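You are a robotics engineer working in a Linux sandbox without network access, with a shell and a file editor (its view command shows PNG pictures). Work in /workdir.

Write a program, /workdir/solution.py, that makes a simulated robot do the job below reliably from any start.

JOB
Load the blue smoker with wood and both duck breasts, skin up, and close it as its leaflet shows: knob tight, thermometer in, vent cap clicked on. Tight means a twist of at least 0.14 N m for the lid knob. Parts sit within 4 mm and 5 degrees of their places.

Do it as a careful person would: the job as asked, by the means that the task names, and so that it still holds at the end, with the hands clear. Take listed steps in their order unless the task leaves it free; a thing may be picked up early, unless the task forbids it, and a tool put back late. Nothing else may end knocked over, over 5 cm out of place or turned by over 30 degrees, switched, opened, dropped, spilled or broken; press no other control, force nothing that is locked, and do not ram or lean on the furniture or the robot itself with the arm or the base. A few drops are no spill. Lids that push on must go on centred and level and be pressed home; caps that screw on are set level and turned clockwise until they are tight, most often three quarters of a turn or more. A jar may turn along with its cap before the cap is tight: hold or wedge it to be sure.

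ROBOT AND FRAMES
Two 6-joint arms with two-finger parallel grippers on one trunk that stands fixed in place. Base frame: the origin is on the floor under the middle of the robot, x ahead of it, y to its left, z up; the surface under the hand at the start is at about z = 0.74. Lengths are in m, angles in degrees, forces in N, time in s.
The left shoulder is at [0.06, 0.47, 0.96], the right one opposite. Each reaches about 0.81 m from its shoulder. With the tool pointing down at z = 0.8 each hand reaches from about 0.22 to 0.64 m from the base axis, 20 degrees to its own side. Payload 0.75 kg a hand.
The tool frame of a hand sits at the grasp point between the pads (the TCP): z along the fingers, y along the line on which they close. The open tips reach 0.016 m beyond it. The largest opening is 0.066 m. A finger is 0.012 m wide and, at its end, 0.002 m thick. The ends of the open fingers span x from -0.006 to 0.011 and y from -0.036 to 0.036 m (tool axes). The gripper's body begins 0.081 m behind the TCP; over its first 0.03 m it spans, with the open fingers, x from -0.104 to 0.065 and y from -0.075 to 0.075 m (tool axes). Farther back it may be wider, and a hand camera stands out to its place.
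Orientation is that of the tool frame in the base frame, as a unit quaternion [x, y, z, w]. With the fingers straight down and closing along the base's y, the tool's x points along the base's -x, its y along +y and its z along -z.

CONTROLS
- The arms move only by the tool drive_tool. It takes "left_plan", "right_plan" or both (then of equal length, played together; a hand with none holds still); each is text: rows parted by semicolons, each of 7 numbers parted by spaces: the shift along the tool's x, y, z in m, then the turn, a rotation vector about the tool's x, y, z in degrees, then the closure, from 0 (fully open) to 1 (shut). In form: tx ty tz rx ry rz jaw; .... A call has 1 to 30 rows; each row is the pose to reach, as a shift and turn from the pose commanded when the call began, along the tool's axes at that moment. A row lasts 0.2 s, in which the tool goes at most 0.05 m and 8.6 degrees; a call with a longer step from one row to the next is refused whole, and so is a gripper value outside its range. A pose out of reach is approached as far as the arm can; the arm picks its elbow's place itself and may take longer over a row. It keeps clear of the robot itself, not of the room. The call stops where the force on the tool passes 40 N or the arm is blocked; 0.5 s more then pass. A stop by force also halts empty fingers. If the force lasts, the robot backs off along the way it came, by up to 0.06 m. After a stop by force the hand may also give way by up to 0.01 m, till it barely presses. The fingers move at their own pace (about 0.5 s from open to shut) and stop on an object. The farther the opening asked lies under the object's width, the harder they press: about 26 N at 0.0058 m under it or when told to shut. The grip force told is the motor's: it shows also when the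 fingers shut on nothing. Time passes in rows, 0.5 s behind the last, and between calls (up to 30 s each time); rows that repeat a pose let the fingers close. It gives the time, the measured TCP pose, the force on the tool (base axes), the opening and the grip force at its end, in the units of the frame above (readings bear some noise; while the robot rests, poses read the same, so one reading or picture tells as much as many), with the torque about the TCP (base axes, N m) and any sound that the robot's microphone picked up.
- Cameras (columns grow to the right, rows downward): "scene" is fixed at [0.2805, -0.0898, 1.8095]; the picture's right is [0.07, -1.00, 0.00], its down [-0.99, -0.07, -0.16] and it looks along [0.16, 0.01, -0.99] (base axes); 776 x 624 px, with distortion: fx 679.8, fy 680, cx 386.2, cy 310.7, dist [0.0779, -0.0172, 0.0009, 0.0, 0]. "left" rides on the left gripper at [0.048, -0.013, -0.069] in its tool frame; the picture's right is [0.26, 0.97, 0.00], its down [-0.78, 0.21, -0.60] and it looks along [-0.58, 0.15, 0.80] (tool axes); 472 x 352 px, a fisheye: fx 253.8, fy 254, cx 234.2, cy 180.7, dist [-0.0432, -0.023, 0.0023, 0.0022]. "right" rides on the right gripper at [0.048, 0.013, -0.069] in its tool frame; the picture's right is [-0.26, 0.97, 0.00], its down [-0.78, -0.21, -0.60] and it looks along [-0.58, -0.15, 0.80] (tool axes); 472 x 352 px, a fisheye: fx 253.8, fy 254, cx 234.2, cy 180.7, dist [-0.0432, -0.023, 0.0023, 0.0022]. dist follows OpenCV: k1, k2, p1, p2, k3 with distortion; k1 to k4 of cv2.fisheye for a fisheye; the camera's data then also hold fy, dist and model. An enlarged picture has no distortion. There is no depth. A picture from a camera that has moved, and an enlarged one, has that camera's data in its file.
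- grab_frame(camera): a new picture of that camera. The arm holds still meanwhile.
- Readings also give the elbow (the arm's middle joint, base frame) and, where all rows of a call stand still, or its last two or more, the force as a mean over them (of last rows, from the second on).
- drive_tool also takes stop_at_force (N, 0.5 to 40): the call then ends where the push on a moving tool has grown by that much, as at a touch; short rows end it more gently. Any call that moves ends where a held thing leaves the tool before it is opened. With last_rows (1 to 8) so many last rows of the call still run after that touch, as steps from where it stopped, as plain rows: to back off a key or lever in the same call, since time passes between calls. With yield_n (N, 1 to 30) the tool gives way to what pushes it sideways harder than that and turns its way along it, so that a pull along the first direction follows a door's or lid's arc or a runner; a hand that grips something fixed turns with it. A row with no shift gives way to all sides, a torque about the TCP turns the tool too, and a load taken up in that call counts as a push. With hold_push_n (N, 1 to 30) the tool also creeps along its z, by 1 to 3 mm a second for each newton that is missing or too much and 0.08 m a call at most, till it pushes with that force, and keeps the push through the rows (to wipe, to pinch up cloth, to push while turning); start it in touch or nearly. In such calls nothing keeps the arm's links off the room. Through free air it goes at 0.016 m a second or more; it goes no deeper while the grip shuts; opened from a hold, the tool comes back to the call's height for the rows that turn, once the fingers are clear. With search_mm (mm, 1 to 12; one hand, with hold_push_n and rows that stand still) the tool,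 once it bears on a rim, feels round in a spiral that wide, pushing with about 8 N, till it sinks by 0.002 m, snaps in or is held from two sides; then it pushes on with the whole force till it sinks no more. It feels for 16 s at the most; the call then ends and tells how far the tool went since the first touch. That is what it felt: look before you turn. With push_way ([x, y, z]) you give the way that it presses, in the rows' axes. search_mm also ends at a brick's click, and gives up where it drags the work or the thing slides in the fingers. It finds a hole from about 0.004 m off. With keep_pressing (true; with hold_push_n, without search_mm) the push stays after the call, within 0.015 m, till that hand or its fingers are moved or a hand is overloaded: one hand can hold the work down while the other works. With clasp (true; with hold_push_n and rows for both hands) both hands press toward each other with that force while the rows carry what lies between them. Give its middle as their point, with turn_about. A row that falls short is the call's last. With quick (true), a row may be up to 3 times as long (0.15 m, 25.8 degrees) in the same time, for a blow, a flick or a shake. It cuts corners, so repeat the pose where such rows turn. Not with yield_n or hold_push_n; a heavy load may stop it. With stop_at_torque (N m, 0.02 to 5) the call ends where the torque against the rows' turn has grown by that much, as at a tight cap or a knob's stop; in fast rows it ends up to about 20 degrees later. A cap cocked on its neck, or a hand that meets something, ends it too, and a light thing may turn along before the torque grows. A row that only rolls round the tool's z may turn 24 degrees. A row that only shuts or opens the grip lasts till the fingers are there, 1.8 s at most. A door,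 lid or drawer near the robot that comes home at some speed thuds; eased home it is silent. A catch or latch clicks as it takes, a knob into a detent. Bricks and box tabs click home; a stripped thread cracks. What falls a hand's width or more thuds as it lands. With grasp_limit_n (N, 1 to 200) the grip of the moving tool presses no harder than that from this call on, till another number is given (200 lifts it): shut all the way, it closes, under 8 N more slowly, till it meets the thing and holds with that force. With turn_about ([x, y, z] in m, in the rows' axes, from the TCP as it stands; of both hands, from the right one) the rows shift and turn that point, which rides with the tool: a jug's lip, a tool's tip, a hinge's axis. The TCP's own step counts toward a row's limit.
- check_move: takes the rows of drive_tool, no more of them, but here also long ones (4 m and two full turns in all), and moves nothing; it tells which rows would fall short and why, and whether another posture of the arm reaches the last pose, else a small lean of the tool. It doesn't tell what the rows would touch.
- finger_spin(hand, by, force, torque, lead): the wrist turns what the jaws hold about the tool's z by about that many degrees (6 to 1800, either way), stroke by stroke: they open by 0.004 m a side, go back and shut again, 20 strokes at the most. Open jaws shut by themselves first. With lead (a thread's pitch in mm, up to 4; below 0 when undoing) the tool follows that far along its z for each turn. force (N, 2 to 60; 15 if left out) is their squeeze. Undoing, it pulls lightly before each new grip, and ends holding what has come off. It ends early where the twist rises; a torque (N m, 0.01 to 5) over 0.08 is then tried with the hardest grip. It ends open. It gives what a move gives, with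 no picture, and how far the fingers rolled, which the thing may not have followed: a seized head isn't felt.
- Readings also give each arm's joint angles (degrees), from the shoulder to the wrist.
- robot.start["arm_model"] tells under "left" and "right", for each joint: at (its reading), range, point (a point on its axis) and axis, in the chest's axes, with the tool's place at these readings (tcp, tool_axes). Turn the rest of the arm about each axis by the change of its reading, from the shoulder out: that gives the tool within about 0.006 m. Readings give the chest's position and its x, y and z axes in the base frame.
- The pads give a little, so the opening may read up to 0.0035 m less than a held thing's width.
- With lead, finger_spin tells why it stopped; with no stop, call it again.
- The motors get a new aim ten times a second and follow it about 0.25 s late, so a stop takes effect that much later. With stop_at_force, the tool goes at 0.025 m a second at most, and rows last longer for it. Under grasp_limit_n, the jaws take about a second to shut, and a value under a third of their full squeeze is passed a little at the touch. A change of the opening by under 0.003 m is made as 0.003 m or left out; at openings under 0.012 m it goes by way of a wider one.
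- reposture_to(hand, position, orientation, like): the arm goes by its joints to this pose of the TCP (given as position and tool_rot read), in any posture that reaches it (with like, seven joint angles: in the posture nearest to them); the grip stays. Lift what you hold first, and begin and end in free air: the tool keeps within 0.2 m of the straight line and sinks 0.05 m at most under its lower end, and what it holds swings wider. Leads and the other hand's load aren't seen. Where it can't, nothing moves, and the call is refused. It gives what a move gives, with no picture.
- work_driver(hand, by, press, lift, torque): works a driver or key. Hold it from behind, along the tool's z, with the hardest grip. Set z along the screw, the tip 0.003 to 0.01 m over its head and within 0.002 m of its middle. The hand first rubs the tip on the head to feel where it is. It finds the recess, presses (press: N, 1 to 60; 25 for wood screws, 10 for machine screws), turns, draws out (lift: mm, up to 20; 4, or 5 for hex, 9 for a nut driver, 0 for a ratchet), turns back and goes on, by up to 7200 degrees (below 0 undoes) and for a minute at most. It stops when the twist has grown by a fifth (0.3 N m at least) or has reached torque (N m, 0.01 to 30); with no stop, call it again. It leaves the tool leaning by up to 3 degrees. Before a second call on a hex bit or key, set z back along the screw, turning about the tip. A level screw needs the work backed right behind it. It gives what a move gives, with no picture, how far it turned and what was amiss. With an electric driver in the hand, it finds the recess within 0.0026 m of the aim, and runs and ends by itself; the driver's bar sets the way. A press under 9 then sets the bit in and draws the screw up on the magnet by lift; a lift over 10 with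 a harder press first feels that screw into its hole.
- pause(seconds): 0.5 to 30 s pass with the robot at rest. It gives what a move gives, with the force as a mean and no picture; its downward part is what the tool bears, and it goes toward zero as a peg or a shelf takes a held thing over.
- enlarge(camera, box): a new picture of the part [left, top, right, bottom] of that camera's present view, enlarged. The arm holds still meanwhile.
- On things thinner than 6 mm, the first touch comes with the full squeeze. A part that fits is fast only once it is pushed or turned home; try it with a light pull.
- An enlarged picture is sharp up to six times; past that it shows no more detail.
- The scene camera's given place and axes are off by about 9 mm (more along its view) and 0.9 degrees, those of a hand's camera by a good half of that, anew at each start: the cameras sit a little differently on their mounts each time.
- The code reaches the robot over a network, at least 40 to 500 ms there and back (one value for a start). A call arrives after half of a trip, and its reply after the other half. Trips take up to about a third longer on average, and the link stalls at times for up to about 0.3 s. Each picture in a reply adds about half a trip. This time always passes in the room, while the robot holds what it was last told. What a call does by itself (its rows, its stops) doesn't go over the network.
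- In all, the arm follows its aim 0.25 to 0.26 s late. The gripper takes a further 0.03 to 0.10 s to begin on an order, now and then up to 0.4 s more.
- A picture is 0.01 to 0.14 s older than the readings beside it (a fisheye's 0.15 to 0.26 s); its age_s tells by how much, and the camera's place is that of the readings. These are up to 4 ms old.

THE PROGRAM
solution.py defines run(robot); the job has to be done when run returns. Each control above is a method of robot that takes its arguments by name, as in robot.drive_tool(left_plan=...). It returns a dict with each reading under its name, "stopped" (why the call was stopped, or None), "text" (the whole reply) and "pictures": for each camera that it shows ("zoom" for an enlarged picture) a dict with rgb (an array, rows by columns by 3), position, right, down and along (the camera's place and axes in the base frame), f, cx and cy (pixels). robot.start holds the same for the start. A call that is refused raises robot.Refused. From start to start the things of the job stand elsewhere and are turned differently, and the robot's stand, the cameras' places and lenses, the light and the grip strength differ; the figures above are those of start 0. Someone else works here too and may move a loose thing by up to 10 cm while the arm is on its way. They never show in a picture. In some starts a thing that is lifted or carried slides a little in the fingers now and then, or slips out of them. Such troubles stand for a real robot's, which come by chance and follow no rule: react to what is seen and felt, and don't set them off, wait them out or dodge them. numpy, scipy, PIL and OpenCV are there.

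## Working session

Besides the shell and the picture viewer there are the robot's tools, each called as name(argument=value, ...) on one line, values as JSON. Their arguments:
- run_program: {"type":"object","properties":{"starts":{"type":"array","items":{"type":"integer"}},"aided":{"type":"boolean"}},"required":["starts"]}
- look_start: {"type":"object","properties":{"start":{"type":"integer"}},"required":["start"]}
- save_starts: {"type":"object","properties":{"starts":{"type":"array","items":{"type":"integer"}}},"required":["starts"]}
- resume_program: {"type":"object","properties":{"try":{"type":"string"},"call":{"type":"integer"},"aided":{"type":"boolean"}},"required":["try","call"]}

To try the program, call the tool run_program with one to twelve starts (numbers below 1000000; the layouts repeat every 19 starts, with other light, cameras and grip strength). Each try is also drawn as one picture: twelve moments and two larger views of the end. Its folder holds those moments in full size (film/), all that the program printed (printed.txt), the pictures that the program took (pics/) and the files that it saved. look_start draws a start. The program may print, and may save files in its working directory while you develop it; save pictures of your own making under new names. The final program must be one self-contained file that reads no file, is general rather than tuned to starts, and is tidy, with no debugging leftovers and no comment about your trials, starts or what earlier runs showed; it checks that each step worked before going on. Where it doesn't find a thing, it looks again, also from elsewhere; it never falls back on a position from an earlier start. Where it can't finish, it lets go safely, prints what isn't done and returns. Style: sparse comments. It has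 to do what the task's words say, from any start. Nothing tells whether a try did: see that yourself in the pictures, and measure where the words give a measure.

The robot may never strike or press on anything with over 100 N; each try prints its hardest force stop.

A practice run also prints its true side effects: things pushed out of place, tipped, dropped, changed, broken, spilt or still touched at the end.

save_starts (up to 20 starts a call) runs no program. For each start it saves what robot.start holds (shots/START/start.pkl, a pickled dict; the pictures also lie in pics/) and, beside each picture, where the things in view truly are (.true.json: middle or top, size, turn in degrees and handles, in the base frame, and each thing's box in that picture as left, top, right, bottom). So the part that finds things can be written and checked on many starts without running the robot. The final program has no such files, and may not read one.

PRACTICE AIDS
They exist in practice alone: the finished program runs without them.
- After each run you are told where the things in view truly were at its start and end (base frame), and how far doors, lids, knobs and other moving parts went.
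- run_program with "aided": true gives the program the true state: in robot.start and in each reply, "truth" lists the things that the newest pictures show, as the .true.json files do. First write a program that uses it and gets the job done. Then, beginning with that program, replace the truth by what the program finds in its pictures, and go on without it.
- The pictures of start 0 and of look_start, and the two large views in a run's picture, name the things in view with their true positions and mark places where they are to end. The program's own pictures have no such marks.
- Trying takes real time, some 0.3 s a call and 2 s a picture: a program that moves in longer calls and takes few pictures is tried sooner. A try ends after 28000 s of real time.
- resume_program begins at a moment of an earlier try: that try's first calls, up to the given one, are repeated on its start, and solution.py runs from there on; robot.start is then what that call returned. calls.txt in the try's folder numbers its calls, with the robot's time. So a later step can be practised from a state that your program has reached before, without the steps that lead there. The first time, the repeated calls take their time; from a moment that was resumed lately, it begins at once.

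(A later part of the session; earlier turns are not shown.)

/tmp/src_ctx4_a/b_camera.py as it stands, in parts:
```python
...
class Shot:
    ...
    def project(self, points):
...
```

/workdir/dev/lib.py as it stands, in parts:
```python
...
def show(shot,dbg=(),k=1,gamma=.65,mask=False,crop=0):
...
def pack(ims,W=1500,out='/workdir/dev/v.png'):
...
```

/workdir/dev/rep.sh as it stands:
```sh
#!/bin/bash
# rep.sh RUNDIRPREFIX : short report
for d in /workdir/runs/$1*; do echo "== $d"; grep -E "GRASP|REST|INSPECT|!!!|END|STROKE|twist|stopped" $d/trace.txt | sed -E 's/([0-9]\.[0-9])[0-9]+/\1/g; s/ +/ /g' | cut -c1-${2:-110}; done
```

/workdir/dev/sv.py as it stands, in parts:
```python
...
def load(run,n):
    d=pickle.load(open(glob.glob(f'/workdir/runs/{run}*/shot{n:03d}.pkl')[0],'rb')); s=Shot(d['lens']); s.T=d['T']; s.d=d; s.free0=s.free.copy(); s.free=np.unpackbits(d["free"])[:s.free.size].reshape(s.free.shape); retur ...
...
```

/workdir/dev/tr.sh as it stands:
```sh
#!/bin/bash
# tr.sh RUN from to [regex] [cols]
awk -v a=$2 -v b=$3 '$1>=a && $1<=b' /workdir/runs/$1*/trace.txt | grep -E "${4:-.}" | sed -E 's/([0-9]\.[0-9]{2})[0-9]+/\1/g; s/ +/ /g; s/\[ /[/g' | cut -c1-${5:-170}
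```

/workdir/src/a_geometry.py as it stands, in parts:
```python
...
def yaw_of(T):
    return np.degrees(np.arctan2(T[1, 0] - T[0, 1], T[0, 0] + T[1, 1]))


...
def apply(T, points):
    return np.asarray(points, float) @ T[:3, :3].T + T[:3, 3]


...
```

run_program(starts=[38,27,30,32], aided=true)

```text
start 38: the program ran to its end; ended at 687 s after 454 calls; force stops 1, the hardest at 40 N; side effects: none; picture: runs/034_start38/film.png
truly, at the start (base frame, m): smoker pan middle [0.594, -0.033, 0.771], turned -82.0 degrees; cherry wood block middle [0.305, -0.028, 0.748], turned -79.0 degrees; cherry wood block middle [0.445, -0.31, 0.748], turned 103.0 degrees; cherry wood block middle [0.44, -0.25, 0.748], turned 71.0 degrees; drip guard middle [0.597, -0.188, 0.758], turned -90.0 degrees; wire smoker grid middle [0.6, -0.352, 0.755], turned -81.0 degrees; cured duck breast middle [0.428, 0.173, 0.761], turned -94.0 degrees; cured duck breast middle [0.424, 0.029, 0.761], turned -90.0 degrees; smoker lid middle [0.596, 0.158, 0.766], turned -86.0 degrees; lid thermometer middle [0.384, -0.121, 0.772], turned -70.0 degrees; lid knob middle [0.378, -0.308, 0.754], turned 99.0 degrees; vent cap middle [0.397, -0.159, 0.788], turned 110.0 degrees; smoked duck chunk middle [0.449, -0.474, 0.762], turned 99.0 degrees; thermometer stand middle [0.39, -0.138, 0.76], turned -70.0 degrees; smoked duck chunk middle [0.523, -0.474, 0.762], turned 90.0 degrees; narrow meat board middle [0.426, 0.101, 0.744], turned -92.0 degrees
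truly, at the end (base frame, m): smoker pan middle [0.289, -0.127, 0.771], turned -90.0 degrees; cherry wood block middle [0.332, 0.014, 0.748], turned -79.0 degrees; cherry wood block middle [0.256, -0.273, 0.748], turned 118.0 degrees; cherry wood block middle [0.334, -0.256, 0.748], turned 91.0 degrees; drip guard middle [0.281, -0.417, 0.758], turned -180.0 degrees; wire smoker grid middle [0.6, -0.352, 0.755], turned -81.0 degrees; cured duck breast middle [0.428, 0.173, 0.761], turned -94.0 degrees; cured duck breast middle [0.424, 0.029, 0.761], turned -90.0 degrees; smoker lid middle [0.596, 0.158, 0.766], turned -86.0 degrees; lid thermometer middle [0.257, 0.078, 0.772], turned -90.0 degrees; lid knob middle [0.378, -0.308, 0.754], turned 99.0 degrees; vent cap middle [0.257, 0.038, 0.788], turned 90.0 degrees; thermometer stand middle [0.257, 0.06, 0.76], turned -90.0 degrees
The block is 2.6 mm and 0.0 degrees off its place.
The block is 1.2 mm and 0.3 degrees off its place.
Setback: the fingers closed to 0 mm on the pan.
Setback: the fingers meet something beside the block.
Setback: the right arm stopped: stopped in row 5 (right hand): the force on the tool passed its limit at 40 N (the readings are from after the stop); the commanded pose is now the measured one.
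Setback: the block is not where it was.
Setback: no hand can slide the pan.
Setback: no hand can slide the pan.
Setback: no hand can slide the pan.
Setback: no hand can slide the pan.
Setback: no hand can slide the pan.
Setback: no hand can slide the pan.
Not done: put in the block, put in the block, put in the block, put in the guard, put in the grid, put in the duck, put in the duck, put in the lid, put in the knob, put in the cap, put in the thermometer, tighten the knob, click the cap on, put the stand back.

start 27: the program ran to its end; ended at 1196 s after 823 calls; force stops 0; side effects: none; picture: runs/034_start27/film.png
truly, at the start (base frame, m): smoker pan middle [0.586, -0.045, 0.771], turned -91.0 degrees; cherry wood block middle [0.399, -0.071, 0.748], turned 2.0 degrees; cherry wood block middle [0.344, -0.223, 0.748], turned 157.0 degrees; cherry wood block middle [0.325, -0.124, 0.748], turned 43.0 degrees; drip guard middle [0.593, -0.188, 0.758], turned -90.0 degrees; wire smoker grid middle [0.592, -0.342, 0.755], turned -84.0 degrees; cured duck breast middle [0.416, 0.175, 0.761], turned -93.0 degrees; cured duck breast middle [0.414, 0.031, 0.761], turned -89.0 degrees; smoker lid middle [0.596, 0.12, 0.766], turned -89.0 degrees; lid thermometer middle [0.449, -0.158, 0.772], turned -97.0 degrees; lid knob middle [0.337, -0.286, 0.754], turned -13.0 degrees; vent cap middle [0.444, -0.198, 0.788], turned 83.0 degrees; narrow meat board middle [0.415, 0.103, 0.744], turned -91.0 degrees; thermometer stand middle [0.447, -0.176, 0.76], turned -97.0 degrees; smoked duck chunk middle [0.449, -0.474, 0.762], turned 99.0 degrees; smoked duck chunk middle [0.523, -0.474, 0.762], turned 90.0 degrees
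truly, at the end (base frame, m): smoker pan middle [0.298, -0.129, 0.771], turned -89.0 degrees; smoker lid middle [0.297, -0.128, 0.821], turned -89.0 degrees; lid thermometer middle [0.381, -0.126, 0.835], turned -89.0 degrees; lid knob middle [0.297, -0.128, 0.849], turned -112.0 degrees; vent cap middle [0.227, -0.13, 0.844], turned 139.0 degrees
Setback: the block is not where it was.
The smoker is loaded and closed.

start 30: the program ran to its end; ended at 884 s after 560 calls; force stops 0; side effects: none; picture: runs/034_start30/film.png
truly, at the start (base frame, m): smoker pan middle [0.596, 0.06, 0.771], turned -92.0 degrees; cherry wood block middle [0.312, 0.049, 0.748], turned -174.0 degrees; cherry wood block middle [0.28, 0.001, 0.748], turned -4.0 degrees; cherry wood block middle [0.35, -0.242, 0.748], turned 172.0 degrees; drip guard middle [0.576, -0.1, 0.758], turned -99.0 degrees; wire smoker grid middle [0.549, -0.265, 0.755], turned -90.0 degrees; cured duck breast middle [0.419, 0.246, 0.761], turned -95.0 degrees; cured duck breast middle [0.411, 0.102, 0.761], turned -91.0 degrees; smoker lid middle [0.595, 0.245, 0.766], turned -77.0 degrees; lid thermometer middle [0.427, -0.014, 0.772], turned -92.0 degrees; lid knob middle [0.296, -0.327, 0.754], turned 76.0 degrees; vent cap middle [0.426, -0.054, 0.788], turned 88.0 degrees; thermometer stand middle [0.427, -0.032, 0.76], turned -92.0 degrees; narrow meat board middle [0.415, 0.174, 0.744], turned -93.0 degrees; smoked duck chunk middle [0.449, -0.374, 0.762], turned 99.0 degrees; smoked duck chunk middle [0.523, -0.374, 0.762], turned 90.0 degrees
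truly, at the end (base frame, m): smoker pan middle [0.297, -0.056, 0.771], turned -89.0 degrees; cherry wood block middle [0.24, -0.058, 0.752], turned -88.0 degrees; cherry wood block middle [0.298, -0.055, 0.752], turned -89.0 degrees; cherry wood block middle [0.352, -0.054, 0.752], turned 91.0 degrees; drip guard middle [0.297, -0.056, 0.762], turned -90.0 degrees; wire smoker grid middle [0.298, -0.055, 0.801], turned 90.0 degrees; cured duck breast middle [0.419, 0.246, 0.761], turned -95.0 degrees; cured duck breast middle [0.411, 0.102, 0.761], turned -91.0 degrees; smoker lid middle [0.595, 0.245, 0.766], turned -77.0 degrees; lid thermometer middle [0.262, -0.193, 0.772], turned -90.0 degrees; lid knob middle [0.296, -0.327, 0.754], turned 76.0 degrees; vent cap middle [0.263, -0.233, 0.788], turned 90.0 degrees; thermometer stand middle [0.262, -0.212, 0.76], turned -90.0 degrees
The block is 3.0 mm and 0.0 degrees off its place.
The block is 2.8 mm and 2.3 degrees off its place.
The grid is 1.7 mm and 0.4 degrees off its place.
Setback: the grid is nowhere to be seen.
Setback: no hand can bring the grid.
Setback: no hand can bring the grid.
Setback: no hand can bring the grid.
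Setback: no hand can bring the grid.
Setback: no hand can bring the grid.
Not done: put in the grid, put in the duck, put in the duck, put in the lid, put in the knob, put in the cap, put in the thermometer, tighten the knob, click the cap on, put the stand back.

start 32: the program ran to its end; ended at 860 s after 687 calls; force stops 2, the hardest at 40 N; side effects: none; picture: runs/034_start32/film.png
truly, at the start (base frame, m): smoker pan middle [0.604, 0.157, 0.771], turned -88.0 degrees; cherry wood block middle [0.426, -0.151, 0.748], turned 155.0 degrees; cherry wood block middle [0.356, -0.145, 0.748], turned -119.0 degrees; cherry wood block middle [0.29, -0.219, 0.748], turned 53.0 degrees; drip guard middle [0.589, 0.012, 0.758], turned -91.0 degrees; wire smoker grid middle [0.618, -0.152, 0.755], turned -90.0 degrees; cured duck breast middle [0.383, 0.341, 0.761], turned -92.0 degrees; cured duck breast middle [0.382, 0.197, 0.761], turned -88.0 degrees; smoker lid middle [0.594, 0.328, 0.766], turned -98.0 degrees; lid thermometer middle [0.406, 0.074, 0.772], turned -60.0 degrees; lid knob middle [0.352, -0.046, 0.754], turned -124.0 degrees; vent cap middle [0.426, 0.039, 0.788], turned 120.0 degrees; smoked duck chunk middle [0.449, -0.274, 0.762], turned 99.0 degrees; thermometer stand middle [0.415, 0.058, 0.76], turned -60.0 degrees; smoked duck chunk middle [0.523, -0.274, 0.762], turned 90.0 degrees; smoked duck chunk middle [0.486, -0.326, 0.762], turned -81.0 degrees
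truly, at the end (base frame, m): smoker pan middle [0.302, 0.004, 0.771], turned -90.0 degrees; drip guard middle [0.307, 0.01, 0.783], turned -90.0 degrees; wire smoker grid middle [0.618, -0.152, 0.755], turned -90.0 degrees; cured duck breast middle [0.383, 0.341, 0.761], turned -92.0 degrees; cured duck breast middle [0.382, 0.197, 0.761], turned -88.0 degrees; smoker lid middle [0.594, 0.328, 0.766], turned -98.0 degrees; lid thermometer middle [0.262, 0.179, 0.772], turned -90.0 degrees; lid knob middle [0.264, -0.137, 0.754], turned -123.0 degrees; vent cap middle [0.262, 0.139, 0.788], turned 90.0 degrees; thermometer stand middle [0.262, 0.161, 0.76], turned -90.0 degrees; narrow meat board middle [0.382, 0.269, 0.744], turned -90.0 degrees
The block is 2.8 mm and 0.5 degrees off its place.
The block is 3.8 mm and 0.9 degrees off its place.
Setback: the right arm stopped: stopped in row 5 (right hand): the force on the tool passed its limit at 40 N (the readings are from after the stop); the commanded pose is now the measured one.
The block is 2.9 mm and 0.4 degrees off its place.
The block is 0.9 mm and 1.6 degrees off its place.
The block is 0.5 mm and 0.4 degrees off its place.
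Setback: the right arm stopped: stopped in row 11 (right hand): the force on the tool passed its limit at 40 N (the readings are from after the stop); the commanded pose is now the measured one.
Setback: no hand can bring the block.
Setback: no hand can bring the block.
Setback: no hand can bring the block.
Setback: no hand can bring the block.
Not done: put in the block, put in the block, put in the block, put in the guard, put in the grid, put in the duck, put in the duck, put in the lid, put in the knob, put in the cap, put in the thermometer, tighten the knob, click the cap on, put the stand back.
```

```bash
cd /workdir/dev; ./rep.sh 034_start38 130; echo; ./rep.sh 034_start30 130 | tail -22; echo; ./rep.sh 034_start32 130 | tail -42
```

```text
== /workdir/runs/034_start38
38 GRASP stand right (180, 5, 8) [ 393.5 -142.6 740. ]
71 GRASP block 3 right (-3, 5, 8) [307.6 -32.9 739.9]
101 GRASP guard right (-90, 15, 10) [ 599. -196. 739.9]
139 GRASP pan right (90, 35, 8) [596.3 -40.1 739.8]
162 GRASP pan right (0, 6, 7) [ 584.2 -128. 740. ]
188 GRASP pan right (0, 0, 7) [ 319. -132. 740.]
210 GRASP block 2 right (87, 0, 8) [ 440.7 -255.9 739.9]
233 REST block 1.0
244 INSPECT block 2 0.9 [-0.8 53.6 3.3] 2.5 0.5
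244 GRASP block 1 right (-3, 0, 8) [ 445.3 -316.1 739.8]
274 REST block 2.3
284 INSPECT block 1 0.8 [-0.8 0.1 3.4] 0.8 0.2
284 INSPECT block 2 0.9 [-1. 53.6 3.5] 2.6 0.0
284 GRASP block 2 right (87, 0, 8) [ 350.8 -130.6 743.2]
326 INSPECT block 1 0 [-0.8 0.9 3.5] 1.2 0.3
326 GRASP pan left (91, 45, 8) [594.4 151. 733.6]
342 !!! the fingers closed to 0 mm on the pan
362 GRASP block 1 right (87, 55, 7) [ 283.7 -128.1 756. ]
372 !!! the fingers meet something beside the block
376 GRASP block 1 right (87, 45, 7) [ 291.3 -129.9 755.9]
384 play right 6 dev [-0.1 -2.5 1.3 0.4 1. 3.7] F [11.6 11.5 1.1] w 44.1 {} stopped in row 5 (right hand): the force on the tool p
384 !!! the right arm stopped: stopped in row 5 (right hand): the force on the tool passed its limit at 40 N (the readings are fro
388 GRASP block 1 right (87, 55, 7) [ 291.5 -131.2 755.7]
395 !!! the block is not where it was
400 GRASP block 1 right (87, 45, 7) [ 293.6 -128.9 755.7]
444 !!! no hand can slide the pan
446 !!! no hand can slide the pan
448 !!! no hand can slide the pan
450 !!! no hand can slide the pan
452 !!! no hand can slide the pan
454 !!! no hand can slide the pan
454 END real 695 cpu 78

370 INSPECT block 3 0.7 [ -2.1 -57.9 3.3] 2.8 2.3
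370 GRASP block 3 right (-93, 0, 8) [239.5 -57.2 743.2]
408 INSPECT block 1 0.6 [-0.7 54.8 3.5] 1.5 0.2
408 INSPECT block 2 0.5 [-1.6 0.5 3.5] 1.6 1.7
408 GRASP block 3 right (-93, 0, 8) [ 379.8 -185. 740. ]
431 REST block 0.1
443 INSPECT block 1 0.6 [-0.6 54.8 3.5] 1.3 0.1
443 INSPECT block 2 0.5 [-1.5 1.7 3.5] 2.3 1.0
443 INSPECT block 3 0.7 [ 1.4 -56.7 3.3] 1.6 0.7
443 GRASP guard right (90, 0, 10) [ 307.2 -485.1 739.9]
477 REST guard 0.7
495 INSPECT guard 0.9 [-0.3 0.3 3.4] 0.5 0.2
495 GRASP grid right (0, 0, 10) [ 547.8 -270.6 740.3]
540 REST grid 0.3
549 INSPECT grid 0 [-1.6 0.5 46.6] 1.7 0.4
549 !!! the grid is nowhere to be seen
552 !!! no hand can bring the grid
554 !!! no hand can bring the grid
556 !!! no hand can bring the grid
558 !!! no hand can bring the grid
560 !!! no hand can bring the grid
560 END real 870 cpu 88

== /workdir/runs/034_start32
20 GRASP stand left (0, 0, 8) [413.9 64.6 740. ]
53 GRASP knob right (0, 0, 8) [349.6 -48.3 739.9]
85 GRASP guard left (91, 45, 10) [587.6 8.1 740. ]
108 GRASP guard right (-91, 20, 10) [459.6 7.4 739.9]
141 GRASP pan left (90, 40, 8) [600.1 154.8 739.7]
166 GRASP pan left (-1, 25, 7) [574.4 -2.2 740. ]
190 GRASP pan left (0, 25, 7) [343.1 1. 739.9]
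211 GRASP block 1 right (87, 5, 8) [ 283.5 -223.4 739.9]
237 REST block 1.1
258 INSPECT block 1 0.8 [ 0.5 56.4 3.3] 0.7 0.6
258 GRASP block 3 right (-3, 0, 8) [ 420.3 -155.2 739.7]
290 REST block 2.2
299 INSPECT block 1 0.8 [ 0.6 56.4 3.4] 0.7 0.6
299 INSPECT block 3 0.8 [-0.6 1.5 3.4] 1.6 0.7
299 GRASP block 2 right (87, 0, 8) [ 349.4 -147.3 739.9]
334 REST block 0.3
345 INSPECT block 1 0.8 [ 0.7 58.7 3.4] 2.8 0.5
345 INSPECT block 2 0.9 [ -0.1 -55.5 3.3] 0.5 1.2
345 INSPECT block 3 0.9 [-0.5 3.8 3.4] 3.8 0.9
345 GRASP block 1 left (87, 15, 4.5) [354.2 0.1 743.8]
373 INSPECT block 1 0.8 [ 0.6 58.4 3.4] 2.5 0.5
373 INSPECT block 2 0.9 [ -0.1 -55.5 3.2] 0.5 1.2
373 GRASP block 3 left (177, 0, 8) [298.3 1.8 743.9]
402 INSPECT block 1 0.8 [ 0.6 58.5 3.4] 2.6 0.4
402 INSPECT block 2 0.9 [ -0.1 -55.4 3.1] 0.6 1.6
402 INSPECT block 3 0.9 [-0.2 -0.7 3.3] 0.7 0.4
402 GRASP guard right (-90, 0, 10) [ 305. -396.3 740. ]
441 play right 7 dev [-0.7 -5. -0.5 1.2 1.1 -0.6] F [-1. -2.1 -0.1] w 15.1 {} stopped in row 5 (right hand): the force on the tool
441 !!! the right arm stopped: stopped in row 5 (right hand): the force on the tool passed its limit at 40 N (the readings are fro
443 play right 8 dev [ 0. 4.3 0.8 -0.5 -1. 0.1] F [-0.6 1.2 1.1] w 0.0 {} stopped in row 6 (right hand): the held thing left the t
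457 INSPECT block 1 0 [ 0.7 58.8 3.4] 2.9 0.4
457 INSPECT block 2 0 [ 0. -55.1 3.1] 0.9 1.6
457 INSPECT block 3 0 [-0.2 -0.4 3.3] 0.5 0.4
457 GRASP guard right (90, 0, 10) [301.4 5.5 737.8]
466 play right 11 dev [-0.4 -3.5 -0.4 -0.2 0.9 -0.3] F [-2.4 -7. 2.4] w 31.2 {} stopped in row 11 (right hand): the force on the t
466 !!! the right arm stopped: stopped in row 11 (right hand): the force on the tool passed its limit at 40 N (the readings are fr
583 !!! no hand can bring the block
662 !!! no hand can bring the block
685 !!! no hand can bring the block
687 !!! no hand can bring the block
687 END real 1026 cpu 176
```

```bash
cd /workdir/dev; ./tr.sh 034_start38 284 326 "GRASP|AUDIT|look|fit (block|pan)|SURVEY|FIND|   as|zoom|grasp miss|w 2|INSPECT" 150; cat sv.py ov.py
```

```text
284 zoom #97
284 fit pan ok 0.48 76 [1.9 0.2 -0.5 -0. 0. -0.4] sd [1.9 2.1 1.8 0.2 0.2 0.8]
284 fit pan ok 0.47 75 [1.9 0.3 -0.3 -0. 0. -0.4] sd [4.4 4.5 1.8 0.2 0.2 4.1]
284 fit block 1 ok 0.83 60 [-0.5 0.4 2.6 -0.2 0.2 0.2] sd [2.8 3.3 10. 0.7 0.7 2. ]
284 INSPECT block 1 0.83 [-0.8 0.1 3.4] 0.8 0.2
284 AUDIT block 1 vs pan err [-1.9 0.8 -0.1] yaw 0.2 tilt est 0.1 true 0 true rel [0. 2. 3.5] yaw 0.0
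284 fit block 2 ok 0.92 67 [-1. 0.6 6.7 -0.1 0.1 -0.4] sd [2.2 2.7 10. 0.7 0.7 1.7]
284 INSPECT block 2 0.92 [-1. 53.6 3.5] 2.6 0.0
284 AUDIT block 2 vs pan err [-0.4 -0.6 -0.1] yaw 0.0 tilt est 0.1 true 0 true rel [-1. 54. 3.5] yaw -180.0
284 GRASP block 2 right (87, 0, 8) [350.8 -130.6 743.2]
287 look right #98 at [354.5 -128.5 916.2] q [49.2 22. 87.6 1.9 69.6 58.2]
287 fit pan ok 0.79 68 [-1.6 2. -1.4 0.2 0.1 0. ] sd [1.4 1.5 1.2 0.3 0.3 0.3]
289 look right #99 at [353.1 -131. 817.2] q [49.1 30.4 94.9 2.1 53.9 57.6]
289 fit pan ok 0.9 47 [-0.2 1.1 0.2 0. 0. 0. ] sd [0.9 0.9 0.9 0.3 0.3 0.2]
289 fit block 1 ok 0.64 28 [0.9 -0.1 0.4 0. 0.3 -0.1] sd [0.6 0.6 1.5 0.7 0.7 1.1]
289 fit block 3 ok 0.94 64 [-0.6 -0.3 -1. 0. 0. -0. ] sd [0.8 1.4 1.6 0.7 0.7 0.9]
289 fit block 2 ok 0.82 60 [-0. -0.2 0.7 0. -0.2 -0.2] sd [0.8 0.7 1.5 0.7 0.7 1.1]
291 look right #100 at [354.8 -129.8 783.9] q [49.1 34.5 95. 2.1 49.5 57.8]
291 fit block 1 ok 0.59 23 [0.3 0.2 0.3 -0. 0.1 -0.2] sd [0.6 0.7 1.3 0.7 0.7 1. ]
291 fit block 3 ok 0.91 21 [-0.2 0.1 -0.6 0.1 -0. -0.1] sd [0.6 1.4 1.4 0.7 0.7 0.9]
291 fit block 2 ok 0.78 58 [0.1 -0.1 0. -0. -0.3 -0.1] sd [0.7 0.7 1.2 0.7 0.7 1. ]
297 look right #101 at [353.8 -130.6 765.8] q [49.1 36.6 95.5 2.1 46.9 58.1]
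297 fit block 1 ok 0.73 30 [0. -0.5 0.8 0.2 0. -0.3] sd [0.6 0.6 1.2 0.7 0.7 0.9]
297 fit block 2 ok 0.75 55 [0. -0.1 -0.6 -0.1 -0.3 -0. ] sd [0.6 0.5 1.1 0.7 0.7 0.9]
297 AUDIT block 2 vs world err [2.9 -4.7 -0.3] yaw -0.8 tilt est 0.1 true 0 
297 grasp miss [0.2 0.7 3.1 0.4 -0. -0.3]
298 play right 5 dev [0. -0.5 0.1 0.2 0.2 -0.1] F [-1. -1.7 14.6] w 29.3 {'grasp_limit_n': 200} 
299 play right 8 dev [0. 2.4 0.6 -0.1 -0.2 0. ] F [0.2 1.2 -7.4] w 29.3 {} 
300 look right #102 at [355. -130. 786.] q [49.1 34.1 95.3 1.9 49.4 57.9]
300 fit block 2 ok 0.74 38 [-0.3 -0.3 1.1 0.4 -0.7 -0.5] sd [1.3 1. 1.5 1.7 2.2 1.6]
300 fit block 1 ok 0.73 30 [-0. -0.3 0.4 0.1 -0. -0.2] sd [0.6 0.6 1.3 0.7 0.7 0.9]
300 fit block 3 ok 0.8 21 [-0.2 0.3 -0.1 -0. -0. -0.1] sd [0.6 1.4 1.4 0.7 0.7 0.9]
301 play right 9 dev [-0.1 2.3 0.8 -0. -0.3 -0.1] F [-1. -1.7 -8.8] w 29.3 {} 
302 play right 13 dev [-0. 1.8 0.1 0.1 0.1 0.1] F [10.1 8.1 -4.2] w 29.3 {} 
303 play right 11 dev [-0. 0. -0. 0.1 0.2 -0.4] F [1.2 2.4 4.6] w 29.3 {} 
304 look right #103 at [336.8 -260.3 776.9] q [36.9 22.5 120.1 2.3 37.6 44.6]
304 fit block 2 ok 0.89 48 [-0.1 -0.1 -0.1 -0.1 0.1 -0.1] sd [0.7 0.6 1.3 1.6 1.2 1.1]
304 AUDIT block 2 vs world err [-0.1 -4.9 -1.3] yaw -1.6 tilt est 0.7 true 1 
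305 play right 3 dev [-0.1 0.3 -0.1 0.4 0.2 -0.3] F [1.3 3. 4.5] w 29.3 {} 
306 play right 4 dev [-0.2 0. 0. 0.4 0.3 -0.7] F [2.7 1.6 5.9] w 29.3 {} 
307 play right 3 dev [-0.2 0.1 0. 0.2 0.7 -0.7] F [-1.2 -1.3 3.7] w 29.3 {} 
308 play right 3 dev [-0.2 0.2 0.1 0.2 0.5 -0.6] F [0.7 -0.1 4.9] w 29.3 {} 
309 play right 3 dev [-0. -0.4 0.1 -0.1 0.8 -0.3] F [-1.9 -1.6 13.8] w 29.3 {} 
310 play right 3 dev [-0.1 1.1 0.2 0.2 0.2 -0.2] F [-1.7 -0.3 -2.7] w 29.3 {} 
313 look right #104 at [336.6 -259.8 808.3] q [36.9 17.8 119.5 2.5 43. 44.5]
313 fit block 1 ok 0.64 25 [0.1 0.2 0.3 0. 0. -0.1] sd [0.8 1.3 1.7 0.7 0.7 0.8]
313 fit block 2 ok 0.89 70 [0.2 -0.1 -0.7 0. 0.2 0.3] sd [2.2 2.2 1.5 0.7 0.7 2.1]
313 fit block 2 ok 0.56 42 [2. 1.5 0.1 -0. 0.3 -0. ] sd [2.2 2.2 1.5 0.7 0.7 2.1]
313 AUDIT block 2 vs world err [-0.2 -4.8 0.5] yaw -1.1 tilt est 0.0 true 0 
316 SURVEY #105
316 fit pan BAD 0.12 19 [0.1 -0.1 -0.6 -0. -0. 0. ] sd [0.4 0.5 1.8 0.2 0.2 0.2]
317 zoom #106
317 fit pan BAD 0.47 75 [0.4 -0.2 -1. -0. 0. -0. ] sd [0.4 0.5 1.8 0.2 0.2 0.2]
317 fit block 2 BAD 0.94 70 [0.6 -0.1 -0.3 -0.1 0.2 0.1] sd [0.8 2.9 10.1 0.7 0.7 1.1]
317 fit block 3 BAD 0.96 71 [0.5 0.1 -0.3 -0.1 0.2 -0.1] sd [0.7 0.6 10. 0.7 0.7 0.8]
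317 FIND pan area [(0.84, array([296., -130.]), 0), (0.59, array([280., -248.]), 0), (0.53, array([280., 4.]), 0), (0.38, array([232., -68.]), 0)]
318 zoom #107
318 fit pan ok 0.47 75 [1.5 -0.9 -0.2 -0. 0. 1.3] sd [8.2 8.2 1.8 0.2 0.2 3.2]
318 as 0 [296. -129.9 740. ] None True 0.47 -> [297.5 -130.8 740. ] 0
319 zoom #108
319 fit pan BAD 0.29 37 [-3.3 0.1 -0.1 -0. 0. -2.8] sd [8.2 8.2 1.9 0.2 0.2 3.2]
319 as 0 [280. -247.9 740. ] None True 0.0 -> [280. -247.9 740. ] 0
320 zoom #109
320 fit pan ok 0.51 72 [3.8 6.2 -0.8 5.6 2.5 0.6] sd [8.2 8.2 4.4 7. 7. 3.2]
320 as 0 [280. 4. 740.] None False 0.47 -> [283.7 10.2 739.3] 6
320 fit pan ok 0.51 72 [3.8 6.2 -0.8 5.6 2.5 0.6] sd [8.2 8.2 4.4 7. 7. 3.2]
320 as 0 [280. 4. 740.] None False 0.47 -> [283.7 10.2 739.3] 6
320 fit pan ok 0.5 84 [-0.9 0.5 0.9 -11.1 -1.9 2.6] sd [8.2 8.2 4.4 7. 7. 3.2]
320 as 25 [280. 4.2 792.2] None False 0.46 -> [279.1 4.7 793. ] 24
321 zoom #110
321 fit pan BAD 0.07 9 [0.7 0.2 0.3 -0.5 -1.7 -0.8] sd [8.2 8.2 4.4 7. 7. 3.2]
321 as 0 [232. -67.9 740. ] None False -0.04 -> [232. -67.9 740. ] 0
321 fit pan BAD 0.07 9 [0.7 0.2 0.3 -0.5 -1.7 -0.8] sd [8.2 8.2 4.4 7. 7. 3.2]
321 as 0 [232. -67.9 740. ] None False -0.04 -> [232. -67.9 740. ] 0
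321 fit pan BAD 0.15 13 [3.8 8.3 0.4 -5. -0.6 -0.3] sd [8.2 8.2 4.4 7. 7. 3.2]
321 as 32 [232.2 -67.4 812. ] None False -0.04 -> [232.2 -67.4 812. ] 32
321 FIND pan area [(0.84, array([296., -130.]), 0), (0.72, array([612., 154.]), 0), (0.62, array([606., -520.]), 0), (0.6, array([520., -518.]), 0)]
322 zoom #111
322 fit pan ok 0.47 75 [1.5 -0.9 -0.3 -0. 0. 1.3] sd [8.2 8.2 1.8 0.2 0.2 3.2]
322 as 0 [296. -130. 740.] None True 0.47 -> [297.5 -130.8 740. ] 0
323 zoom #112
323 fit pan ok 0.47 75 [0.9 1.6 -1.3 0.5 1.4 1.8] sd [8.2 8.2 4.3 7. 7. 3.2]
323 as 0 [599.1 149.9 779.6] None False 0.43 -> [600. 151.5 778.6] 2
323 fit pan ok 0.65 100 [-18.2 -3.2 -5.2 1.6 8.1 2.8] sd [8.2 8.2 4.4 7. 7. 3.2]
323 as 0 [612. 154. 740.] None False 0.61 -> [593.6 150.8 735.4] 8
323 fit pan BAD 0.28 43 [-4.6 -1.7 -0.7 -0.9 -2.5 1.9] sd [8.2 8.2 4.3 7. 7. 3.2]
323 as 9 [603.9 151.4 792.1] None False -0.04 -> [603.9 151.4 792.1] 9
324 zoom #113
324 fit pan ok 0.46 74 [-2.2 -2.2 -0.1 -0. -0. 1.3] sd [8.2 8.2 1.8 0.2 0.2 3.2]
324 as 0 [606. -520. 740.] None True 0.46 -> [603.8 -522.2 740. ] 0
325 zoom #114
325 fit pan ok 0.47 75 [2. -3.1 -0.1 0. 0. 1.2] sd [8.2 8.2 1.9 0.2 0.2 3.2]
325 as 0 [520. -518. 740.] None True 0.47 -> [522. -521. 740.] 0
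325 AUDIT pan vs world err [304. 277. -4.9] yaw 4.8 tilt est 8.2 true 0 
326 zoom #115
326 fit pan ok 0.68 105 [0.9 0.3 -2.4 -0. -0.5 -0.1] sd [2.2 1.6 3.9 0.5 1.4 0.7]
326 fit pan ok 0.67 102 [1.1 0.3 -2.8 -0.1 -0.5 -0.1] sd [4.6 4.3 3.9 0.5 1.4 4.1]
326 INSPECT block 1 0 [-0.8 0.9 3.5] 1.2 0.3
326 AUDIT block 1 vs pan err [-39.7 -139.6 4.1] yaw -11.3 tilt est 7.7 true 0 true rel [-141. 38. -0.5] yaw 11.0
326 GRASP pan left (91, 45, 8) [594.4 151. 733.6]
# sv.py RUN k n1 n2 ... : overlay of the fits of shots
from lib import *
def load(run,n):
    d=pickle.load(open(glob.glob(f'/workdir/runs/{run}*/shot{n:03d}.pkl')[0],'rb')); s=Shot(d['lens']); s.T=d['T']; s.d=d; s.free0=s.free.copy(); s.free=np.unpackbits(d["free"])[:s.free.size].reshape(s.free.shape); return s
if __name__=='__main__':
    ims=[]
    for a in sys.argv[3:]:
        n,*b=a.split(':'); s=load(sys.argv[1],int(n)); k=float(sys.argv[2])
        im=show(s,[(s,u,w) for u,w in s.d['dbg']],k)
        if b: l,t,r,bt=[int(int(v)*k) for v in b[0].split(',')]; im=im[t:bt,l:r]
        ims.append(label(im,n))
    pack(ims)
# ov.py RUN:n[:x,y,half] ... : crop of a shot around a table point, with believed poses drawn
from lib import *
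from sv import load
ims=[]
for a in sys.argv[1:]:
    run,n,*b=a.split(':'); s=load(run,int(n)); im=show(s,(),1,.8); k=1; off=np.zeros(2)
    if b:
        x,y,h=map(int,b[0].split(',')); c=s.project([x,y,760]); r=h*s.lens['f']/norm(s.T[:3,3]-[x,y,760]); k=240/r; off=c-r
        im=cv2.warpAffine(im,np.array([[k,0,-off[0]*k],[0,k,-off[1]*k]]),(480,480),flags=cv2.INTER_CUBIC)
    else:
        k=480/im.shape[1]; im=cv2.resize(im,None,fx=k,fy=k,interpolation=cv2.INTER_AREA)
    for name,(sort,T,p) in s.d['state'].items():
        for u in s.project(apply(T,visible_edges(KINDS[sort],T,s.T[:3,3],[])[:,:3])): cv2.circle(im,tuple(np.clip((u-off)*k,-999,9999).astype(int).tolist()),0,(0,255,0),-1)
    ims.append(label(im,run[4:]+':'+n))
pack(ims)
```

```bash
cd /workdir/dev; python3 sv.py 034_start38 0.6 97 106 107 105; cat ../src/b_camera.py
```

```text
# ---------------------------------------------------------------- pictures

def sample(image, pixels, mode=cv2.INTER_LINEAR):
    pixels = pixels.astype("f4")
    return cv2.remap(image, pixels[..., 0], pixels[..., 1], mode, borderMode=cv2.BORDER_CONSTANT)


class Shot:
    """A picture as brightness, blueness and greenness, with its lens and place."""

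    def __init__(self, data):
        self.lens = data
        u, _, v = np.linalg.svd(np.c_[data["right"], data["down"], data["along"]])
        self.T = pose(np.array(data["position"]) * 1000, u @ v)
        self.size = np.array(data["rgb"].shape[1::-1])
        r, g, b = np.moveaxis(cv2.GaussianBlur(data["rgb"].astype("f4"), (0, 0), 0.7), 2, 0)
        total = r + g + b + 30
        self.tones = np.dstack([np.log(total) / 2, 1.5 * (b - r) / total, (2 * g - r - b) / total])
        self.free = np.pad(np.ones(self.size[::-1] - 6, "u1"), 3)
        self.fisheye = data.get("model") == "fisheye"
        if self.fisheye:
            y, x = np.mgrid[:self.size[1], :self.size[0]]
            radius = np.hypot(x - data["cx"], y - data["cy"]).astype(int)
            lit = np.bincount(radius.ravel(), total.ravel() > 100) / np.maximum(1, np.bincount(radius.ravel()))
            self.free[radius > np.nonzero(lit > 0.15)[0].max(initial=200) - 8] = 0

    def project(self, points):
        lens = self.lens
        x, y, z = np.moveaxis((np.asarray(points, float) - self.T[:3, 3]) @ self.T[:3, :3], -1, 0)
        if self.fisheye:
            r = np.hypot(x, y) + 1e-9
            t, k = np.arctan2(r, z), lens["dist"]
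            q = np.minimum(t * t, 2)
            gain = t * (1 + q * (k[0] + q * (k[1] + q * (k[2] + q * k[3])))) / r
            a, b = x * gain, y * gain
        else:
            a, b = x / np.maximum(z, 1), y / np.maximum(z, 1)
            if "dist" in lens:
                q, k = np.minimum(a * a + b * b, 2), lens["dist"]
                gain = 1 + q * (k[0] + q * (k[1] + q * k[4]))
                a, b = (a * gain + 2 * k[2] * a * b + k[3] * (q + 2 * a * a),
                        b * gain + k[2] * (q + 2 * b * b) + 2 * k[3] * a * b)
        return np.stack([lens["f"] * a + lens["cx"], lens.get("fy", lens["f"]) * b + lens["cy"]], -1)

    def hide(self, T, solid, margin):
        """Masks the pixels that a solid covers, with a margin in mm."""
        corners = apply(T, solid.corners)
        cloud = (corners[:, None] + corners[None]).reshape(-1, 3) / 2
        depth = (cloud - self.T[:3, 3]) @ self.T[:3, 2]
        if (depth > 5).sum() < 3:
            return
        hull = cv2.convexHull(np.clip(self.project(cloud[depth > 5]), -5000, 5000).astype("i4"))
        reach = margin * self.lens["f"] / max(60, norm(corners.mean(0) - self.T[:3, 3]))
        cv2.fillConvexPoly(self.free, hull, 0)
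        cv2.polylines(self.free, [hull], True, 0, int(2 * reach) + 1)


def fit_edges(shot, edges_at, T0, spread, rounds=3):
    """Fits a model's edges to a picture, starting from T0 with the covariance spread.

    Returns the step from T0, its information matrix, and the share and number of edge points matched.
    """
    rng = np.random.default_rng(0)
    root = np.linalg.cholesky(spread + 1e-8 * np.eye(6))
    z, doubt = np.zeros(6), np.eye(6) * 1.5
    for stage in range(rounds + 2):
        T = nudge(T0, root @ z)
        edges = edges_at(T)
        points = apply(T, edges[:, :3])
        u = shot.project(points)
        seen = sample(shot.free, np.r_[u, [[0, 0]]][None], cv2.INTER_NEAREST)[0, :-1] > 0
        if seen.sum() < 8:
            return np.zeros(6), np.zeros((6, 6)), 0.0, 0
        edges, points, u = edges[seen], points[seen], u[seen]
        tangent = unit(shot.project(points + 0.1 * edges[:, 3:6] @ T[:3, :3].T) - u)
        normal = np.c_[-tangent[:, 1], tangent[:, 0]]
        normal *= np.sign(((shot.project(points + 0.1 * edges[:, 6:9] @ T[:3, :3].T) - u) * normal).sum(1))[:, None]
        J = np.stack([((shot.project(apply(nudge(T, d / 100), edges[:, :3])) - u) * normal).sum(1) * 100
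                      for d in np.eye(6)], 1)
        A, index = J @ root, np.arange(len(u))
        reach = np.clip(1.5 * np.sqrt(((A @ doubt) * A).sum(1)), 3, 10)[:, None, None] * np.linspace(-1, 1, 7)[:, None]
        weight = edges[:, 12] * sample(shot.free, u[:, None] + normal[:, None] * reach, cv2.INTER_NEAREST).all(1) + 1e-6
        searching = stage < rounds
        pitch = max(0.5, np.sqrt(np.mean(((A @ doubt) * A).sum(1))) / 8) if searching else 0.5
        half = 28 if searching else 10
        offsets = np.arange(-half - 2, half + 3) * pitch
        lines = u[:, None] + normal[:, None] * offsets[:, None]
        profile = sample(cv2.GaussianBlur(shot.tones, (0, 0), min(pitch, 12)) if pitch > 0.8 else shot.tones, lines)
        slope, cue = profile[:, 4:] - profile[:, :-4], edges[:, None, 9:12]
        free = sample(shot.free, lines, cv2.INTER_NEAREST)
        free, size = free[:, 4:] * free[:, :-4], norm(slope, axis=2)
        response = size * np.where(cue.any(2), 0.1 + np.maximum((unit(slope) * cue).sum(2), 0) ** 2, 1) * free
        if searching:
            score = np.where(free > 0, response / (response + 0.15), 0.15) * weight[:, None]
            score = cv2.GaussianBlur(score.astype("f4"), (7, 1), 1.2, sigmaY=0.01)
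            crowd = rng.standard_normal((3000, 6)) @ np.linalg.cholesky(doubt).T
            for _ in range(5):
                bins = np.clip(np.rint(crowd @ A.T / pitch).astype(int) + half, 0, 2 * half)
                merit = score[index, bins].sum(1) / weight.sum() - 0.004 * ((crowd + z) ** 2).sum(1)
                best = crowd[np.argsort(-merit)[:60]]
                scatter = np.linalg.cholesky(np.cov(best.T) * 0.3 + doubt * 1e-5)
                crowd = np.r_[best, best[rng.integers(0, 60, 900)] + rng.standard_normal((900, 6)) @ scatter.T]
            z = z + best[0]
            doubt = inv(inv(doubt) + A.T @ A / len(A) * 6 / max(2 * pitch, 1.2) ** 2)
            continue
        k = np.clip((response * np.exp(-0.08 * offsets[2:-2] ** 2)).argmax(1), 1, 2 * half - 1)
        for _ in range(2):
            rises = [response[index, k + s] > response[index, k] for s in (1, -1)]
            k = np.clip(k + rises[0] - rises[1], 1, 2 * half - 1)
        left, peak, right = (response[index, k + s] for s in (-1, 0, 1))
        shift = (k - half + np.clip((right - left) / (4 * peak - 2 * left - 2 * right + 1e-6), -1, 1)) * pitch
        trust, step = weight * peak ** 2 / (peak ** 2 + 0.04 ** 2), np.zeros(6)
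        slack = max(0.7, 0.25 * shot.lens["f"] / norm(T[:3, 3] - shot.T[:3, 3]))
        for _ in range(8):
            miss = (shift - A @ step) / slack
            w = trust / (1 + miss ** 2) ** 2 / (2 * slack) ** 2
            step = np.linalg.solve(A.T @ (A * w[:, None]) + np.eye(6), A.T @ (w * shift) - z)
        z = z + step
    matched = trust * (abs(miss) < 1.7)
    DBG.append((shot, u + normal * (A @ step)[:, None], matched / weight))  # DEV
    return root @ z, J.T @ (J * w[:, None]), matched.sum() / weight.sum(), int((matched > weight / 2).sum())
```

View /workdir/dev/v.png

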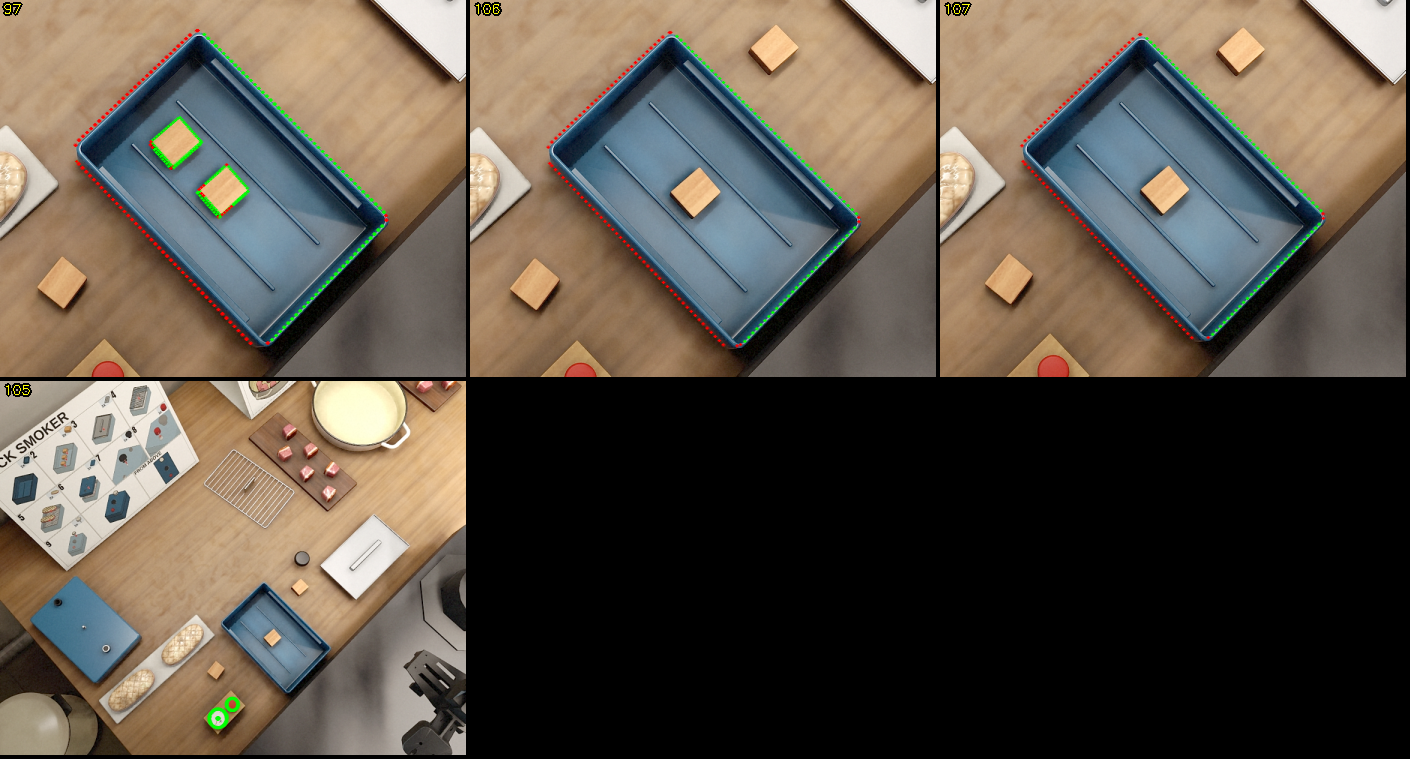

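```bash
cd /workdir/dev; cat > t22.py <<'E'
from lib import *
from sv import load
s=load('034_start38',106); T=s.d['state']['pan'][1]; print(T[:3,3],yaw_of(T),s.T[:3,3]); print([ (t['name'],t['centre'],t['size'],t['yaw']) for t in s.d['truth'] if 'pan' in t['name']])
im=show(s,[(s,u,w) for u,w in s.d['dbg']],4,.8); out=[]
for c in [(-68,103),(68,103),(68,-103),(-68,-103)]:
    u=(s.project(apply(T,[*c,61]))*4).astype(int); out.append(im[max(0,u[1]-180):u[1]+180,max(0,u[0]-180):u[0]+180])
pack(out)
for n in (1,2,3,4):
    s=load('034_start38',n); print(n,s.T[:3,3],s.lens['position'],s.lens['f'])
E
python3 t22.py; grep -E "fit pan" ../runs/034_start38/trace.txt | awk '{printf "%s:%s ", $1,$5}'; ./tr.sh 034_start38 0 38 "fit (lid|pan|guard|stand|board|grid)|SURVEY|AUDIT (lid|pan)" 130 | head -40
```

```text
[ 296.82 -130.81  739.85] -90.6535525791238 [ 275.18   47.   1807.29]
[('smoker pan', [0.294, -0.127, 0.771], [0.136, 0.206, 0.062], -90.0)]
1 [ 275.73   46.05 1806.15] [0.28 0.05 1.8 ] 772.8
2 [ 283.2    53.1  1804.08] [0.28 0.05 1.8 ] 2236.5
3 [ 283.2    53.1  1802.27] [0.28 0.05 1.8 ] 2243.0
4 [ 283.2    53.1  1803.21] [0.28 0.05 1.8 ] 4386.2
5:0.68 33:0.9 37:0.91 41:0.59 71:0.69 101:0.68 104:0.89 106:0.93 139:0.71 142:0.96 144:0.89 146:0.72 146:0.81 152:0.75 159:0.96 162:0.67 165:0.88 167:0.98 169:0.94 177:0.91 185:0.86 188:0.67 191:0.96 193:0.94 195:0.54 195:0.84 201:0.67 201:0.79 207:0.93 210:0.68 227:0.96 230:0.9 236:0.89 243:0.65 244:0.49 244:0.47 262:0.58 262:0.91 267:0.53 267:0.71 271:0.59 271:0.62 276:0.62 276:0.62 280:0.81 283:0.66 284:0.48 284:0.47 287:0.79 289:0.9 316:0.12 317:0.47 318:0.47 319:0.29 320:0.51 320:0.51 320:0.5 321:0.07 321:0.07 321:0.15 322:0.47 323:0.47 323:0.65 323:0.28 324:0.46 325:0.47 326:0.68 326:0.67 329:0.55 329:0.53 331:0.65 331:0.65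 333:0.66 333:0.71 341:0.28 341:0.73 361:0.96 362:0.66 362:0.66 375:0.93 376:0.66 376:0.66 387:0.95 388:0.67 388:0.68 398:0.96 400:0.67 400:0.68 443:0.96 444:0.67 444:0.67 445:0.96 446:0.67 446:0.67 447:0.96 448:0.66 448:0.68 449:0.96 450:0.69 450:0.67 451:0.96 452:0.68 452:0.7 453:0.96 454:0.69 454:0.7 3 SURVEY #1
4 fit lid ok 0.88 185 [1.2 1.2 -5.3 1.1 0.1 -1.5] sd [9.1 8.3 12.8 0.7 0.7 3.2]
4 AUDIT lid vs world err [15.3 8.9 -0. ] yaw 0.5 tilt est 0.0 true 0 
5 fit pan ok 0.68 106 [7.4 -0.4 3. -0.1 0. 1.7] sd [8.2 8.2 2.5 0.3 0.3 3.2]
5 AUDIT pan vs world err [14.3 10. 0. ] yaw -0.3 tilt est 0.0 true 0 
6 fit stand ok 0.95 106 [-2.3 -2.8 -5.7 0. -0. -0.4] sd [5. 5.1 4.4 0.4 0.4 5.1]
7 fit guard ok 0.95 155 [0.9 -4.2 -5.7 0.3 0.1 2. ] sd [7.7 7.7 2.3 0.3 0.3 3.3]
8 fit grid ok 0.66 215 [-0. 1.1 -0.5 0.1 -0.1 2.6] sd [8. 8. 2.2 0.2 0.2 3.3]
8 fit grid ok 0.64 207 [11.8 2.4 -0.3 0.1 -0.1 2.6] sd [8. 8. 2.2 0.2 0.2 3.3]
8 fit grid ok 0.59 197 [-11.4 -0.5 -1.5 0.1 -0. 2.6] sd [8. 8. 2.2 0.2 0.2 3.3]
9 fit board ok 0.87 123 [-0.9 -0.6 -2. -0.1 -0.1 0.5] sd [10. 10. 1.8 0.2 0.2 2.9]
33 fit board ok 0.84 241 [-9.7 -14.5 -0.8 0.5 1.8 -5.7] sd [28.4 27.3 25.1 3.4 3.2 2.9]
33 fit board ok 0.89 68 [0.8 -1.2 0.2 -0.1 0.1 0.1] sd [1.9 1.7 2.8 0.4 0.5 0.4]
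33 fit pan ok 0.9 145 [0.4 -0.6 -1.9 0.2 -0.2 -0.2] sd [1.4 1.3 2.4 0.5 0.5 0.4]
33 fit lid ok 0.79 105 [-0.2 0.5 1. 0.2 -0.1 0.1] sd [1.2 0.7 1.6 0.4 0.4 0.3]
37 fit board ok 0.91 68 [0.1 -0.5 -0.4 -0.1 0. -0. ] sd [2.3 2.3 2.3 0.5 0.5 0.4]
37 fit pan ok 0.91 147 [0.4 -0.4 -1.2 0.1 -0.2 -0.1] sd [1.2 1.3 1.8 0.4 0.4 0.4]
37 fit lid ok 0.78 80 [-0.4 0.7 0.9 0.1 0. 0.1] sd [1.2 0.7 1.5 0.4 0.3 0.2]
```

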